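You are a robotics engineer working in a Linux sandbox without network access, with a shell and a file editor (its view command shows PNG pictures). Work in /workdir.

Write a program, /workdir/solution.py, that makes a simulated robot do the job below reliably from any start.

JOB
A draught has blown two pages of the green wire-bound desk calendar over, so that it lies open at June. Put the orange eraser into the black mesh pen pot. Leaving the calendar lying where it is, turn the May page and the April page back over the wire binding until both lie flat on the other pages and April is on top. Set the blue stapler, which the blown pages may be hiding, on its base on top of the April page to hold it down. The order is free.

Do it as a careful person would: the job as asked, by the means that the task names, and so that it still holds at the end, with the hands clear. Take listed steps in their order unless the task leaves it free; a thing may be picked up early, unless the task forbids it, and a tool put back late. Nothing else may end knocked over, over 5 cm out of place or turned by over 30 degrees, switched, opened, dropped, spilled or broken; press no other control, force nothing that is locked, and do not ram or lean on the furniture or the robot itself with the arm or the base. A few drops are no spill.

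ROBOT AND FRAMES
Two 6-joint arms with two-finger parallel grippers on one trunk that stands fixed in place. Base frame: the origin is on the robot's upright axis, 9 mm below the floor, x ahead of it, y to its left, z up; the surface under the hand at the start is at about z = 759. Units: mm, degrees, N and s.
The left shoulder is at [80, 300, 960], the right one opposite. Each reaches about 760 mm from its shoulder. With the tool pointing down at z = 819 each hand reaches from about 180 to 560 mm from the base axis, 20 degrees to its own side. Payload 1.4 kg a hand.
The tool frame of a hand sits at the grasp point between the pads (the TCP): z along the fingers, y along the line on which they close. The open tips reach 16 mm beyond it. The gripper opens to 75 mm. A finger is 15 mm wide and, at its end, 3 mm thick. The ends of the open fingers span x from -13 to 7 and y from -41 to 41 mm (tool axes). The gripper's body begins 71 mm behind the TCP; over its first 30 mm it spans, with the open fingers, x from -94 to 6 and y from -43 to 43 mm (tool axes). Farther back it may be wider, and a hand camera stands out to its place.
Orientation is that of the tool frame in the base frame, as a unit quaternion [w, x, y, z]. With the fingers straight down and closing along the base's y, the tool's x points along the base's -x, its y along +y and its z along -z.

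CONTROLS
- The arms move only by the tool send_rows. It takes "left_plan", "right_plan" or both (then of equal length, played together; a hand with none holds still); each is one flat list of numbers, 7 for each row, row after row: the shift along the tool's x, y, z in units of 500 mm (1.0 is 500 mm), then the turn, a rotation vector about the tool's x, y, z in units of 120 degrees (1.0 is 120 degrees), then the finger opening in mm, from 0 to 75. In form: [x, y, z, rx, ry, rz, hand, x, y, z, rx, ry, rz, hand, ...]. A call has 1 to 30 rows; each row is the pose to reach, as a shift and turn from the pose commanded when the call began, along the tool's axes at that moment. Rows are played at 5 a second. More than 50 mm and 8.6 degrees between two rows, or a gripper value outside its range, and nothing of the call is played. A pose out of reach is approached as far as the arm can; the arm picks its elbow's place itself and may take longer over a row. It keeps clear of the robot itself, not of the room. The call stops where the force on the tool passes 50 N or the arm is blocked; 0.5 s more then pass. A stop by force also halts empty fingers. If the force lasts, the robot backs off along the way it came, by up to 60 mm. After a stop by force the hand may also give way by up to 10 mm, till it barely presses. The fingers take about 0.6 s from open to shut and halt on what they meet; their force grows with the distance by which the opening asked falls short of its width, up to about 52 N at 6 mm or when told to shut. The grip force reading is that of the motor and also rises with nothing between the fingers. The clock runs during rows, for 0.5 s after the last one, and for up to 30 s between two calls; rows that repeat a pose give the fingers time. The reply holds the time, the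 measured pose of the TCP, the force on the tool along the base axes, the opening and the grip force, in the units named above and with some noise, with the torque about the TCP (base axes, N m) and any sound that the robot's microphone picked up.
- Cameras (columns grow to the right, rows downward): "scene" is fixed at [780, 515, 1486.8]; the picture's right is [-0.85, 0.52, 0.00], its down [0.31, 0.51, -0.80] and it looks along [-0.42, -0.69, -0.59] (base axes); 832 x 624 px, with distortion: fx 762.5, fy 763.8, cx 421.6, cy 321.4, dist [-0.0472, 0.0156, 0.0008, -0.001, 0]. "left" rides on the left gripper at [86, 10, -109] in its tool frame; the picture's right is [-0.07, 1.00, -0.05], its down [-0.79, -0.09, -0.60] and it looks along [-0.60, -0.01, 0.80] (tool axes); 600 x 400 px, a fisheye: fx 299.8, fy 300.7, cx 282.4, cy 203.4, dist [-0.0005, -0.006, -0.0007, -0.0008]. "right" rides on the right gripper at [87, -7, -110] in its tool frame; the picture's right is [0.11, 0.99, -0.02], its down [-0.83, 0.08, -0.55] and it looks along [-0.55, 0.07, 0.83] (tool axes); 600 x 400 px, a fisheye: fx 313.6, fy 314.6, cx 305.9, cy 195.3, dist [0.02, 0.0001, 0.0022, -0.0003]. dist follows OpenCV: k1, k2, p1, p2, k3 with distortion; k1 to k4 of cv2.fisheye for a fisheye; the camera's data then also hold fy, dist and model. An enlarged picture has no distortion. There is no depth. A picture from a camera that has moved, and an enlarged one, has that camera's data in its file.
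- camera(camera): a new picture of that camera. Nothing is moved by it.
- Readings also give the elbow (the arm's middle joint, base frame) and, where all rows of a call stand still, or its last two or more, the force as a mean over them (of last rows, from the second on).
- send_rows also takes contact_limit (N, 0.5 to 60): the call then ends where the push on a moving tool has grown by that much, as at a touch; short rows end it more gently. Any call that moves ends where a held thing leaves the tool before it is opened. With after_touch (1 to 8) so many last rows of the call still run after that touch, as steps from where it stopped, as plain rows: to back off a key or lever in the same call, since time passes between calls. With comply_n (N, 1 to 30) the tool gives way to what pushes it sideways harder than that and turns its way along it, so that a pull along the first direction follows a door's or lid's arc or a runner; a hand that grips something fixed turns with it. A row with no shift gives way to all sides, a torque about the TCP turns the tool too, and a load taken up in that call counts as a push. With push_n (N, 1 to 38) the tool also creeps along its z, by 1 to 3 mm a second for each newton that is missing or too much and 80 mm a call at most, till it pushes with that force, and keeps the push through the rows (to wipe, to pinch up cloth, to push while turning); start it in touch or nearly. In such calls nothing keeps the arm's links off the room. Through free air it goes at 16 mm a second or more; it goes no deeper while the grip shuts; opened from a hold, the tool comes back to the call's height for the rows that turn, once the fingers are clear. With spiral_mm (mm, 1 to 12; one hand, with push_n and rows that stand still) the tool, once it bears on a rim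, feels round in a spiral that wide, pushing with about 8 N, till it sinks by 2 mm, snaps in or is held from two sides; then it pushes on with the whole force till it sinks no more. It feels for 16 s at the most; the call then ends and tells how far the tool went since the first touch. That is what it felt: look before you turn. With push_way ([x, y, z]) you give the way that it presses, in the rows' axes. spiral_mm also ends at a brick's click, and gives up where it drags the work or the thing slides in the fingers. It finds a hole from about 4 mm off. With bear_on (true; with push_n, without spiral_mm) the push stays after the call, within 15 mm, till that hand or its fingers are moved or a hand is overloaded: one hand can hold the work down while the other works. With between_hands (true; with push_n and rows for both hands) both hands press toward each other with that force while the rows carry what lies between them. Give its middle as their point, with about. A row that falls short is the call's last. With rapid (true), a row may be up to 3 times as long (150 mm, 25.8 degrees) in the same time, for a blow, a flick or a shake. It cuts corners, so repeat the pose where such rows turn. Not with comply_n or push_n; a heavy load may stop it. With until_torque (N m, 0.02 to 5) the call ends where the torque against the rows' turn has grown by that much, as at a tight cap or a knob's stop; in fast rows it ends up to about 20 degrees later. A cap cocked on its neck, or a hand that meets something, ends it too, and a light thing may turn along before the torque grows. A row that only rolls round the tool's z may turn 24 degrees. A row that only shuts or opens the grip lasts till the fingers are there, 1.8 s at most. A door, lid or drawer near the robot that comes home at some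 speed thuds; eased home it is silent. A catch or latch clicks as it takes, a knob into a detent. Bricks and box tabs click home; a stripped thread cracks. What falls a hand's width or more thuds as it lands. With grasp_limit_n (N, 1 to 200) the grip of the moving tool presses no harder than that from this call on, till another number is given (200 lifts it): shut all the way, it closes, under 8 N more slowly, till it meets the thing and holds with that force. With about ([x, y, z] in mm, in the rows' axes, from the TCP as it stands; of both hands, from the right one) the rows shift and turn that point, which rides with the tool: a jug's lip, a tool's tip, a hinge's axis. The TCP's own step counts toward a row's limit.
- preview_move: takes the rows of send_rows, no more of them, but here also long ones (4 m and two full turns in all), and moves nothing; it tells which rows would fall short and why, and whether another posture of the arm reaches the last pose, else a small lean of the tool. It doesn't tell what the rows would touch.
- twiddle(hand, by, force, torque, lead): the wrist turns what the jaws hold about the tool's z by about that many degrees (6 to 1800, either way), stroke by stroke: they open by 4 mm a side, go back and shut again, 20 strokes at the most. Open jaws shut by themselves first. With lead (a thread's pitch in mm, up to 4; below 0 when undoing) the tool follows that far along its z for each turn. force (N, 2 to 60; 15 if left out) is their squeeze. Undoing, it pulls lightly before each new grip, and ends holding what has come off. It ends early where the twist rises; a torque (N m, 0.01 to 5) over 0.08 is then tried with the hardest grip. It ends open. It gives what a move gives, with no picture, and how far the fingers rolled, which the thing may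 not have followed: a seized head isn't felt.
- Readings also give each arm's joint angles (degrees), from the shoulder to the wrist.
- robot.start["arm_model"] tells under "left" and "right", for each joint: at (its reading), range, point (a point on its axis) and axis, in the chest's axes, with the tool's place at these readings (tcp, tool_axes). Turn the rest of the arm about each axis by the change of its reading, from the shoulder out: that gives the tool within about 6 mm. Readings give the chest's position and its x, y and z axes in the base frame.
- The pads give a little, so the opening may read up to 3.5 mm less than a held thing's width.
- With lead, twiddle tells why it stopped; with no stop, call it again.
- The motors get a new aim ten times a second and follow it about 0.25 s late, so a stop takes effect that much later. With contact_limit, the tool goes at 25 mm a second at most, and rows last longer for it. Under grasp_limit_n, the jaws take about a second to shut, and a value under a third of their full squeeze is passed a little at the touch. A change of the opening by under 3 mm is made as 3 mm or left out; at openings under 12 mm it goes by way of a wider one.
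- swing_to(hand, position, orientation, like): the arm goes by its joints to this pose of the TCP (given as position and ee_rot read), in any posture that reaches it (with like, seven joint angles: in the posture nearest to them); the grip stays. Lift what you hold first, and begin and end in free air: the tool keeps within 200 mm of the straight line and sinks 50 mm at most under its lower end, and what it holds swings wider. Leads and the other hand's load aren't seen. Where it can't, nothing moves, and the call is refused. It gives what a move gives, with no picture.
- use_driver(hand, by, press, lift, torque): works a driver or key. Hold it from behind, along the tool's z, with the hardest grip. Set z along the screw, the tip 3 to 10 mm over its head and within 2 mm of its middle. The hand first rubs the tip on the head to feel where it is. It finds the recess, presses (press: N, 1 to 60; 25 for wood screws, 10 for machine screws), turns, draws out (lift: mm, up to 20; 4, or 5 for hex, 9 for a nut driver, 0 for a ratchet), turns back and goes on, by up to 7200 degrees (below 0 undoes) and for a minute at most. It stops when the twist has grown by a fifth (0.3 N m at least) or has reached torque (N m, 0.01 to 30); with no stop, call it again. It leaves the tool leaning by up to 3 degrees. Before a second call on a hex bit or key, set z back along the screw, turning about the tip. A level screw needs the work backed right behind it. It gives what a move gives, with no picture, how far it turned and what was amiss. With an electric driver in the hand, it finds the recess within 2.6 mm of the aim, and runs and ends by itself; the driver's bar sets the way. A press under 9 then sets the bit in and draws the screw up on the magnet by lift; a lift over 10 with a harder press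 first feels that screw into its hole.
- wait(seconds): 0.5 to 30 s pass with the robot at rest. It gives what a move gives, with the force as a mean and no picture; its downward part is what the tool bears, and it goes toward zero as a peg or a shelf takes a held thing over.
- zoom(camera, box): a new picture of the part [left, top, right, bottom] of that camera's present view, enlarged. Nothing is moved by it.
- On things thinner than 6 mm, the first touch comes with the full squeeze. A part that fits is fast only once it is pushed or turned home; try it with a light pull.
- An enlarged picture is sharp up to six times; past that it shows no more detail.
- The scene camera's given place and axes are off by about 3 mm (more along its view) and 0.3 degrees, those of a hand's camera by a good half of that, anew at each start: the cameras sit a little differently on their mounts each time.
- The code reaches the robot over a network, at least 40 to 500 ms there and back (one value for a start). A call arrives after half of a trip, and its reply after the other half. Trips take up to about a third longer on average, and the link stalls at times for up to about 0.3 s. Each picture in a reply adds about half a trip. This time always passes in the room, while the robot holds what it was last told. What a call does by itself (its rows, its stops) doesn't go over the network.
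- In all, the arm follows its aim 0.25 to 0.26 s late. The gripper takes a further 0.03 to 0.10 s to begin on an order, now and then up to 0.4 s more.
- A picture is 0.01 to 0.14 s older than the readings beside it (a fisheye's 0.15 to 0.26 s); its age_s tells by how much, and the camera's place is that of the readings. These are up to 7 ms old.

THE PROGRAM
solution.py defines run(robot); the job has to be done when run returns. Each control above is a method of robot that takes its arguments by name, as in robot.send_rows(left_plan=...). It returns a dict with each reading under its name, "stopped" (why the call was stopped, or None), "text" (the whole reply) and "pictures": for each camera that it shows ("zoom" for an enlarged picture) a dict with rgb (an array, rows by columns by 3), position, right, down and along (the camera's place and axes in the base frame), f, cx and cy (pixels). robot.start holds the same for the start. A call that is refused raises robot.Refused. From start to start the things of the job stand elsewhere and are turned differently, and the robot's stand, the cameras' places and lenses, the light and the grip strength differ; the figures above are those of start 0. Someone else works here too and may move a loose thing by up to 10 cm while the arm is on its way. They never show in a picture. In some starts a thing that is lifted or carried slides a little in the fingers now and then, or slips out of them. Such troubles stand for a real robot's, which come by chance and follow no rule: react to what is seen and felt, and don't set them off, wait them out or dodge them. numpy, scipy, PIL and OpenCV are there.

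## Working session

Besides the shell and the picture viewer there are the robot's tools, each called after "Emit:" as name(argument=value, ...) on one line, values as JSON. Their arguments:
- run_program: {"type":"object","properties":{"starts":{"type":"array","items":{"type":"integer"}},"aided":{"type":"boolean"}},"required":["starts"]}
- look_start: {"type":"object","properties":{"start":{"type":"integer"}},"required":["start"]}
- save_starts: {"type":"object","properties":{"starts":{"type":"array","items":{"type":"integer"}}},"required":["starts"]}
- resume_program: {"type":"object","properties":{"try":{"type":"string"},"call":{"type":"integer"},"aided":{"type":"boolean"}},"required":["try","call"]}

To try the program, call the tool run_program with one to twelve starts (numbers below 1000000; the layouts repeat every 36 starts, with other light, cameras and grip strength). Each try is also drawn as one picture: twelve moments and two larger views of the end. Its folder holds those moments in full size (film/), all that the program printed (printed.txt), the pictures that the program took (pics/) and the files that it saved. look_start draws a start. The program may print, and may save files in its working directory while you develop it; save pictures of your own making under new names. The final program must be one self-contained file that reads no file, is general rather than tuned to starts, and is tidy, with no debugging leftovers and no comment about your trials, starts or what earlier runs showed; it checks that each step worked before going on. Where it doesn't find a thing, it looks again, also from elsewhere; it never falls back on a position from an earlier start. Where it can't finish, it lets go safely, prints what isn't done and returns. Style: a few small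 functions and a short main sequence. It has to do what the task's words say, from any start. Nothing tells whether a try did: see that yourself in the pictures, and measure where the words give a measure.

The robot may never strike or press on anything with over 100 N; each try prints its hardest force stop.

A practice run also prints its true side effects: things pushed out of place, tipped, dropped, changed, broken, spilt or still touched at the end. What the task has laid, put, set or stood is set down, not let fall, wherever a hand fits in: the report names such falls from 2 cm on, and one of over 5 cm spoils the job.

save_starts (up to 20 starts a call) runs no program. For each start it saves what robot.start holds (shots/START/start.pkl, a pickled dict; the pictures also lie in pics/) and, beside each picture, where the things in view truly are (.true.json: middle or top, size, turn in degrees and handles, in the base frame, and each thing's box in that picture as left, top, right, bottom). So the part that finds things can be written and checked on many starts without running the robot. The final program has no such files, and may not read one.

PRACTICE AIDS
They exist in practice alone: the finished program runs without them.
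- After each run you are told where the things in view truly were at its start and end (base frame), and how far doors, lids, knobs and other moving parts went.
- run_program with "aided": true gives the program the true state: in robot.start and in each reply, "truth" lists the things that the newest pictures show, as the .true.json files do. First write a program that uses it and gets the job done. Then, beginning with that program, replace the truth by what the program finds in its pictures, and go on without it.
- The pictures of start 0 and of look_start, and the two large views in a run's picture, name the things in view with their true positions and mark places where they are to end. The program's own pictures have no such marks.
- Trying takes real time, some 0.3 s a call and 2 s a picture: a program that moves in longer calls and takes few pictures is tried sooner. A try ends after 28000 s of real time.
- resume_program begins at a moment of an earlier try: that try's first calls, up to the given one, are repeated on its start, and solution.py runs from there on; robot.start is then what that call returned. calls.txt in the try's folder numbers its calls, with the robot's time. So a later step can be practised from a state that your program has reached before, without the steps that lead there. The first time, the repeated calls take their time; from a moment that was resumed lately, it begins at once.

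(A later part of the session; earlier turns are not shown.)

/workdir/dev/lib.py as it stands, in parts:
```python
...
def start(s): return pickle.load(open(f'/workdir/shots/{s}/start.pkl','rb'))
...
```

```bash
cd /workdir; echo "printed:"; cat runs/041_*/printed.txt runs/044_*/printed.txt | sort | uniq -c; python3 - <<'E'
import glob
for d in sorted(glob.glob('runs/041_*')+glob.glob('runs/044_*')):
    L=[l.split() for l in open(d+'/calls.txt')]
    s=''.join({'send_rows':'s','preview_move':'p','wait':'w','camera':'c'}[l[3]] for l in L)
    lg=[(i+1,L[i][1]) for i in range(len(s)-1) if s[i]=='w' and s[i+1]!='c']
    print(d[-3:],len(s),lg, s.replace('wc','L').replace('w','[!]').replace('p','') if len(s)>112 else '')
E
ls runs/044_start286 runs/044_start286/film; cat runs/044_start286/pics/$(ls runs/044_start286/pics | grep json | sed -n 8p) | head -c 600
```

```text
printed:
264 106 [] 
265 135 [(34, '60.1')] sssLsLcsLcsLssLsssssss[!]ssLsLsLsLssLsssssssssLsssLssssLsLsssssssssssLcsLssLsssLsssssssssssssLss
266 126 [(33, '64.0')] ssLsLcsLcsLssLsssssss[!]ssLsLsLssLsssssssssLsssLssssLsLssssssssLcsLssLsssLssssssssssssLss
267 139 [(35, '49.0')] sssLsLcsLcsLssLssssssss[!]ssLsLsLsLsLssLsssssssssLsssLssssLsLsssssssssLcsLssLsssLssssssssssssssLss
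268 103 [] 
269 107 [] 
270 107 [] 
271 103 [] 
272 102 [] 
273 125 [(94, '158.4')] ssLsLcsLcsLssLssssssssssLsssLssssLsLssssssssssLcsLsssLssssLssssss[!]scsLssLssLsssssssssssLs
274 102 [] 
275 102 [] 
276 104 [] 
277 97 [] 
278 108 [] 
279 126 [(34, '49.9')] ssLsLcsLcsLssLssssssss[!]ssLsLsLssLsssssssssLsssLssssLsLsssssssssLcsLssLsssLssssssssssLss
280 133 [(34, '50.4')] ssLsLcsLcsLssLssssssss[!]ssLsLcsLssLssssssssssssLsssLssssLsLssssssssssLcsLssLsssLsssssssssssssLs
281 135 [(34, '54.9')] ssLsLcsLcsLssLssssssss[!]ssLsLcsLssLssssssssssLssssssLssssLsLsssssssssssLcsLssLsssLsssssssssssssLs
282 105 [] 
283 103 [] 
284 106 [] 
285 125 [(34, '51.0')] ssLsLcsLcsLssLssssssss[!]ssLsLsLssLsssssssssLssLssssLsLssssssssssLcsLssLsssLssssssssssLs
286 150 [(41, '66.4')] sssLsLcsLcsLsLssLssssssssss[!]ssLsLsLsssLssLssssssssssssLssLssssLssssLsssssssssssLcsLssssLsssLssssssssssssLss
287 127 [(33, '52.7')] ssLsLcsLcsLssLsssssss[!]ssLsLsLssLsssssssssLsssLssssLsLsssssssssLcsLssLsssLsssssssssssssLs
runs/044_start286:
calls.txt
film
film.png
pics
printed.txt
solution.py

runs/044_start286/film:
00_0s.png
01_22s.png
02_35s.png
03_53s.png
04_73s.png
05_95s.png
06_114s.png
07_136s.png
08_164s.png
09_195s.png
10_230s.png
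11_265s.png
{"position": [184.0, -390.5, 1579.6], "right": [0.8054, -0.5927, 0.0], "down": [-0.4326, -0.5879, -0.6835], "along": [0.4051, 0.5505, -0.73], "f": 773.1, "cx": 412.0, "cy": 310.4, "fy": 772.7, "dist": [-0.0348, 0.0018, 0.0, -0.0003, 0], "model": "radial", "age_s": 0.079}
```

View /workdir/runs/044_start286/film.png

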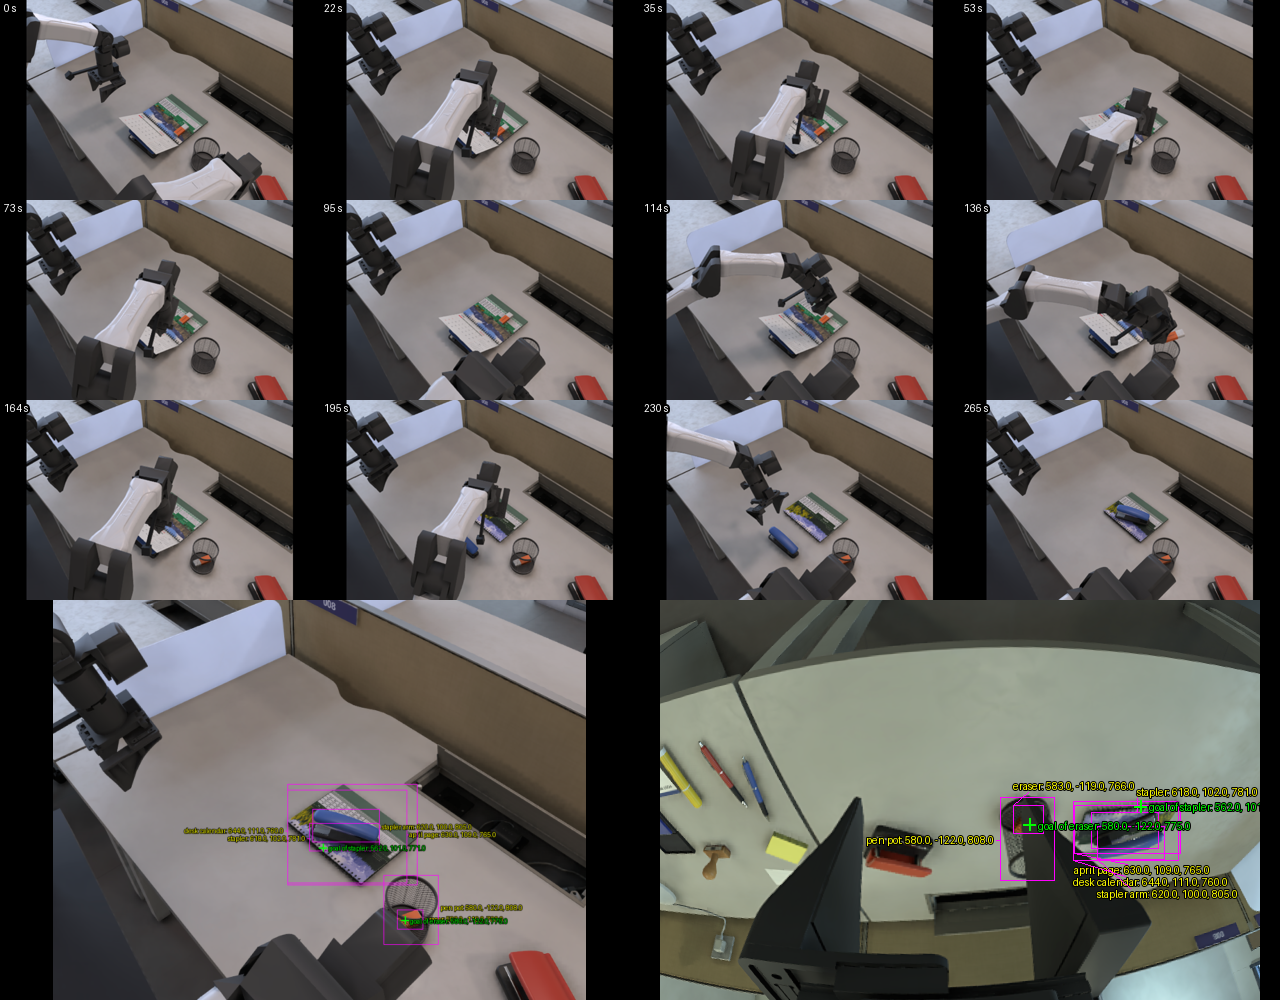

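```bash
cd /workdir/dev; python3 - <<'E'
import glob,cv2,numpy as np
T=[]
for d in sorted(glob.glob('../runs/041_*')+glob.glob('../runs/044_*')):
    L=[l.split() for l in open(d+'/calls.txt')]
    s=''.join({'send_rows':'s','preview_move':'p','wait':'w','camera':'c'}[l[3]] for l in L)
    lg=[i for i in range(len(s)-1) if s[i]=='w' and s[i+1]!='c']
    if not lg: continue
    P=[x for x in sorted(glob.glob(d+'/pics/*.png')) if '/000_' not in x]
    C=[i for i,c in enumerate(s) if c=='c']
    H=[(i,p) for i,p in zip(C,P) if 'scene' not in p]
    b=[p for i,p in H if i<lg[0]];a=[p for i,p in H if i>lg[0]]
    st=d[-3:]=='273'
    for t,p in(('before',b[-2]),('after',a[0 if st else 2])):
        im=(255*(cv2.imread(p)/255.)**0.7).astype('uint8');im=cv2.resize(im,(390,260),interpolation=cv2.INTER_AREA)
        cv2.putText(im,d[-3:]+' '+t,(4,18),0,0.6,(0,255,255),2);T.append(im)
cv2.imwrite('m1.png',np.vstack([np.hstack(T[i:i+4]) for i in range(0,len(T),4)]))
E
```

```text
(no output)
```

View /workdir/dev/m1.png

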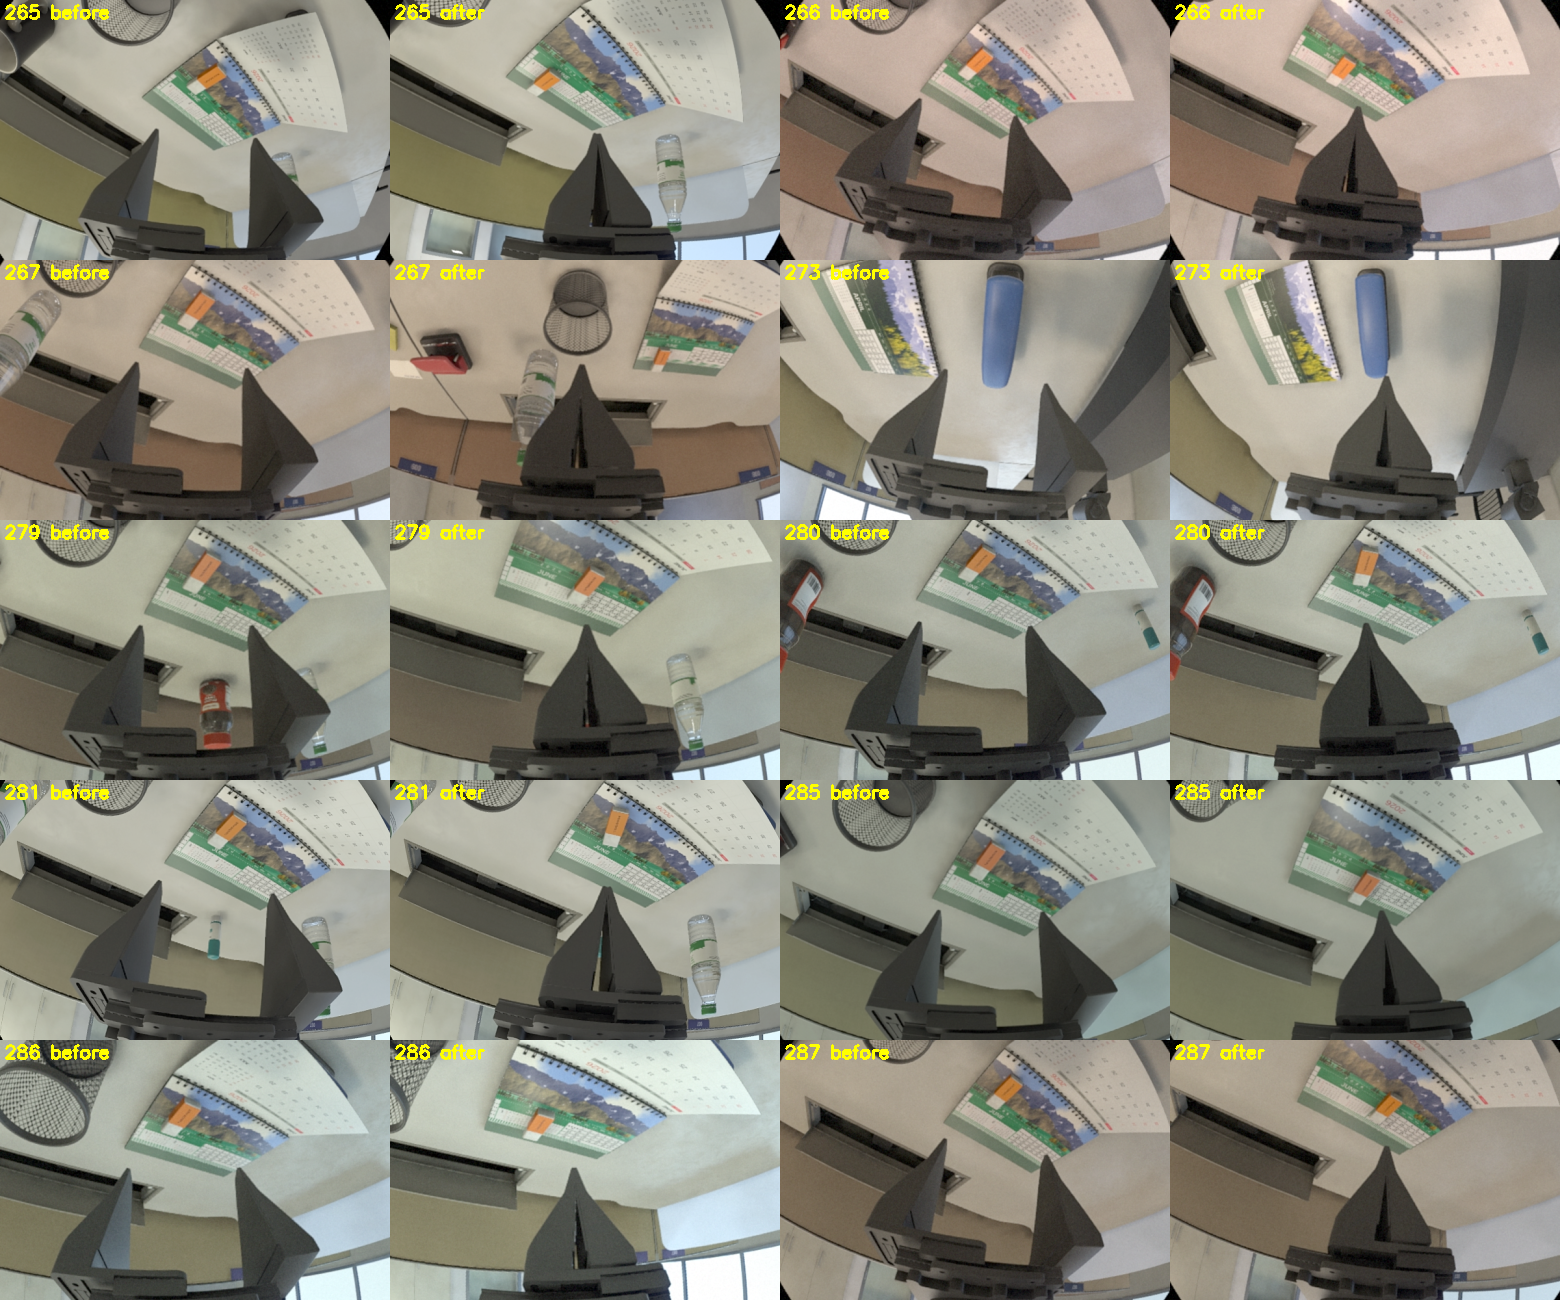

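```bash
cd /workdir; sed -n 22,35p runs/044_start279/calls.txt | tr '\n' ';'; echo; sed -n 22,35p runs/044_start280/calls.txt | tr '\n' ';'; cat > solution.py <<'E'
def run(robot):
    for t in robot.camera(camera="right")["truth"]:
        if t["name"] in ("eraser", "desk calendar"):
            print(t["name"], t["centre"], "hand", robot.start["right_position"], robot.start["right_opening"])
E
```

```text
22 35.5 s send_rows;23 36.5 s wait;24 36.6 s camera;25 38.1 s preview_move;26 39.5 s send_rows;27 40.9 s send_rows;28 42.1 s send_rows;29 42.9 s send_rows;30 43.6 s send_rows;31 44.6 s send_rows;32 48.0 s send_rows;33 48.8 s send_rows;34 49.9 s wait;35 51.4 s send_rows;
22 34.5 s send_rows;23 35.6 s wait;24 35.7 s camera;25 37.6 s preview_move;26 39.0 s send_rows;27 40.5 s send_rows;28 41.9 s send_rows;29 42.8 s send_rows;30 43.8 s send_rows;31 46.5 s send_rows;32 47.4 s send_rows;33 49.3 s send_rows;34 50.4 s wait;35 52.1 s send_rows;
```

Emit:
resume_program(try="044_start279", call=27, aided=true)

```text
start 279: the program ran to its end; ended at 41 s after 1 calls; force stops 0; side effects: none; picture: runs/045_start279/film.png
truly, at the start (base frame, mm): eraser middle [466.0, -5.0, 766.0], turned 7.0 degrees; pen pot middle [445.0, -159.0, 802.0], turned -83.0 degrees; april page middle [352.0, 51.0, 796.0], turned to 144.9 degrees (shut 0.0, open 335.0); may page middle [352.0, 51.0, 796.0], turned to 144.8 degrees (shut 0.0, open 335.0); stapler middle [320.0, 46.0, 768.0], turned -74.0 degrees; desk calendar middle [490.0, 68.0, 755.0], turned 97.0 degrees; sparkling water bottle middle [539.0, 395.0, 857.0], turned 117.0 degrees; lid middle [539.0, 395.0, 961.0], turned 117.0 degrees; hole punch lever middle [639.0, -383.0, 805.0], turned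 to -0.0 degrees (shut 0.0, open 16.0); june page middle [476.0, 66.0, 760.0], turned to 0.2 degrees (shut 0.0, open 335.0); july page middle [476.0, 66.0, 760.0], turned to 0.2 degrees (shut 0.0, open 335.0); august page middle [476.0, 66.0, 759.0], turned to 0.1 degrees (shut 0.0, open 335.0); september page middle [476.0, 66.0, 759.0], turned to 0.1 degrees (shut 0.0, open 335.0); october page middle [476.0, 66.0, 759.0], turned to 0.1 degrees (shut 0.0, open 335.0); november page middle [476.0, 66.0, 758.0], turned to 0.0 degrees (shut 0.0, open 335.0); december page middle [476.0, 66.0, 758.0], turned to -0.0 degrees (shut 0.0, open 335.0)
truly, at the end (base frame, mm): eraser middle [489.0, 70.0, 766.0], turned 5.0 degrees; pen pot middle [445.0, -159.0, 802.0], turned -83.0 degrees; april page middle [352.0, 51.0, 796.0], turned to 145.0 degrees (shut 0.0, open 335.0); may page middle [352.0, 51.0, 796.0], turned to 144.9 degrees (shut 0.0, open 335.0); stapler middle [320.0, 46.0, 768.0], turned -74.0 degrees; desk calendar middle [490.0, 68.0, 755.0], turned 97.0 degrees; june page middle [476.0, 66.0, 760.0], turned to 0.2 degrees (shut 0.0, open 335.0); july page middle [476.0, 66.0, 760.0], turned to 0.2 degrees (shut 0.0, open 335.0); august page middle [476.0, 66.0, 759.0], turned to 0.1 degrees (shut 0.0, open 335.0); september page middle [476.0, 66.0, 759.0], turned to 0.1 degrees (shut 0.0, open 335.0); october page middle [476.0, 66.0, 759.0], turned to 0.1 degrees (shut 0.0, open 335.0); november page middle [476.0, 66.0, 758.0], turned to 0.0 degrees (shut 0.0, open 335.0); december page middle [476.0, 66.0, 758.0], turned to -0.0 degrees (shut 0.0, open 335.0); calendar stand middle [493.0, 68.0, 754.0], turned to -0.0 degrees (shut 0.0, open 24.0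); calendar base middle [560.0, 77.0, 754.0], turned to 0.0 degrees (shut 0.0, open 74.0); calendar base flap middle [560.0, 77.0, 754.0], turned to -0.0 degrees (shut 0.0, open 74.0)
truly, parts that move: april page turns from 0 (shut) to 335 (open) degrees: 144.9 at the start, 144.9 to 145 on the way, 145 at the end; may page turns from 0 (shut) to 335 (open) degrees: 144.8 at the start, 144.8 to 144.9 on the way, 144.9 at the end; hole punch lever turns from 0 (shut) to 16 (open) degrees: -0 at the start, -0 to -0 on the way, -0 at the end; june page turns from 0 (shut) to 335 (open) degrees: 0.2 at the start, 0.2 to 0.2 on the way, 0.2 at the end; july page turns from 0 (shut) to 335 (open) degrees: 0.2 at the start, 0.2 to 0.2 on the way, 0.2 at the end; august page turns from 0 (shut) to 335 (open) degrees: 0.1 at the start, 0.1 to 0.1 on the way, 0.1 at the end; september page turns from 0 (shut) to 335 (open) degrees: 0.1 at the start, 0.1 to 0.1 on the way, 0.1 at the end; october page turns from 0 (shut) to 335 (open) degrees: 0.1 at the start, 0.1 to 0.1 on the way, 0.1 at the end
eraser [489.0, 70.0, 766.0] hand [466.9, -3.5, 810.1] 55.9
desk calendar [490.0, 68.0, 755.0] hand [466.9, -3.5, 810.1] 55.9
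```

Emit:
resume_program(try="044_start280", call=27, aided=true)

```text
start 280: the program ran to its end; ended at 41 s after 1 calls; force stops 0; side effects: none; picture: runs/046_start280/film.png
truly, at the start (base frame, mm): eraser middle [582.0, -76.0, 765.0], turned -7.0 degrees; pen pot middle [525.0, -221.0, 798.0], turned -97.0 degrees; april page middle [482.0, 6.0, 791.0], turned to 149.2 degrees (shut 0.0, open 335.0); may page middle [482.0, 6.0, 791.0], turned to 149.2 degrees (shut 0.0, open 335.0); stapler middle [440.0, -2.0, 766.0], turned -101.0 degrees; desk calendar middle [622.0, -10.0, 755.0], turned 83.0 degrees; glue stick middle [504.0, 259.0, 799.0], turned 83.0 degrees; mug middle [538.0, -417.0, 798.0], turned -84.0 degrees; lid middle [710.0, -332.0, 904.0], turned 116.0 degrees; stapler arm middle [440.0, -3.0, 790.0], turned to -0.0 degrees (shut 0.0, open 9.0); coffee jar middle [710.0, -332.0, 832.0], turned 116.0 degrees; hole punch lever middle [626.0, -555.0, 804.0], turned to -0.0 degrees (shut 0.0, open 16.0); pen middle [365.0, -645.0, 756.0], turned -17.0 degrees; hole punch middle [636.0, -553.0, 768.0], turned -75.0 degrees; june page middle [608.0, -9.0, 759.0], turned to 0.2 degrees (shut 0.0, open 335.0); july page middle [608.0, -9.0, 759.0], turned to 0.2 degrees (shut 0.0, open 335.0)
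truly, at the end (base frame, mm): eraser middle [582.0, -76.0, 765.0], turned -7.0 degrees; pen pot middle [525.0, -221.0, 798.0], turned -97.0 degrees; april page middle [482.0, 6.0, 791.0], turned to 149.2 degrees (shut 0.0, open 335.0); may page middle [482.0, 6.0, 791.0], turned to 149.2 degrees (shut 0.0, open 335.0); stapler middle [440.0, -2.0, 766.0], turned -101.0 degrees; desk calendar middle [622.0, -10.0, 755.0], turned 83.0 degrees; june page middle [608.0, -9.0, 759.0], turned to 0.2 degrees (shut 0.0, open 335.0); july page middle [608.0, -9.0, 759.0], turned to 0.2 degrees (shut 0.0, open 335.0); august page middle [608.0, -9.0, 759.0], turned to 0.1 degrees (shut 0.0, open 335.0); september page middle [608.0, -9.0, 758.0], turned to 0.1 degrees (shut 0.0, open 335.0); october page middle [608.0, -9.0, 758.0], turned to 0.1 degrees (shut 0.0, open 335.0); november page middle [608.0, -9.0, 758.0], turned to 0.0 degrees (shut 0.0, open 335.0); december page middle [608.0, -9.0, 757.0], turned to -0.0 degrees (shut 0.0, open 335.0); calendar stand middle [625.0, -11.0, 753.0], turned to -0.0 degrees (shut 0.0, open 24.0); stapler arm middle [440.0, -3.0, 790.0], turned to -0.0 degrees (shut 0.0, open 9.0); coffee jar middle [710.0, -332.0, 832.0], turned 116.0 degrees
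truly, parts that move: april page turns from 0 (shut) to 335 (open) degrees: 149.2 at the start, 149.2 to 149.2 on the way, 149.2 at the end; may page turns from 0 (shut) to 335 (open) degrees: 149.2 at the start, 149.2 to 149.2 on the way, 149.2 at the end; stapler arm turns from 0 (shut) to 9 (open) degrees: -0 at the start, -0 to -0 on the way, -0 at the end; hole punch lever turns from 0 (shut) to 16 (open) degrees: -0 at the start, -0 to -0 on the way, -0 at the end; june page turns from 0 (shut) to 335 (open) degrees: 0.2 at the start, 0.2 to 0.2 on the way, 0.2 at the end; july page turns from 0 (shut) to 335 (open) degrees: 0.2 at the start, 0.2 to 0.2 on the way, 0.2 at the end; calendar stand turns from 0 (shut) to 24 (open) degrees: -0 at the start, -0 to -0 on the way, -0 at the end; cable flap turns from 0 (shut) to 105 (open) degrees: 97.5 at the start, 97.5 to 97.5 on the way, 97.5 at the end
eraser [582.0, -76.0, 765.0] hand [580.6, -80.3, 807.3] 56.1
desk calendar [622.0, -10.0, 755.0] hand [580.6, -80.3, 807.3] 56.1
```

```bash
cd /workdir; cp final_v1.py solution.py; cmp solution.py runs/044_start287/solution.py && echo restored
```

```text
restored
```

```bash
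cd /workdir; python3 - <<'E'
import glob,numpy as np
for d in sorted(glob.glob('runs/041_*')+glob.glob('runs/044_*')):
    L=[l.split() for l in open(d+'/calls.txt')]
    t=np.array([float(l[1]) for l in L])
    for i in range(len(L)-1):
        if L[i][3]=='wait' and L[i+1][3]!='camera': print(d[-3:],'durations of the calls before the retry',np.diff(t[i-6:i]).round(1))
E
cmp solution.py final_v1.py && cmp solution.py runs/041_start264/solution.py && echo "solution.py is the tested file"; grep -n "print(\|open(\|truth\|sleep" solution.py; python3 -m py_compile solution.py && echo ok
```

```text
265 durations of the calls before the retry [1.4 1.  1.3 3.6 1. ]
266 durations of the calls before the retry [1.7 1.2 1.5 3.5 1.2]
267 durations of the calls before the retry [0.8 0.8 1.1 3.4 0.7]
273 durations of the calls before the retry [0.9 1.5 0.9 0.9 2. ]
279 durations of the calls before the retry [0.8 0.7 1.  3.4 0.8]
280 durations of the calls before the retry [0.9 1.  2.7 0.9 1.9]
281 durations of the calls before the retry [0.9 1.1 2.3 0.9 2.3]
285 durations of the calls before the retry [0.8 0.9 1.3 3.  0.9]
286 durations of the calls before the retry [1.  1.  1.3 3.  0.9]
287 durations of the calls before the retry [1.4 1.  1.3 3.3 1. ]
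solution.py is the tested file
1035:            print(f"Not done: {'; '.join(goal for _, goal in steps[index:])} ({trouble}).")
1038:        print("Not done: the hand is not drawn back.")
ok
```

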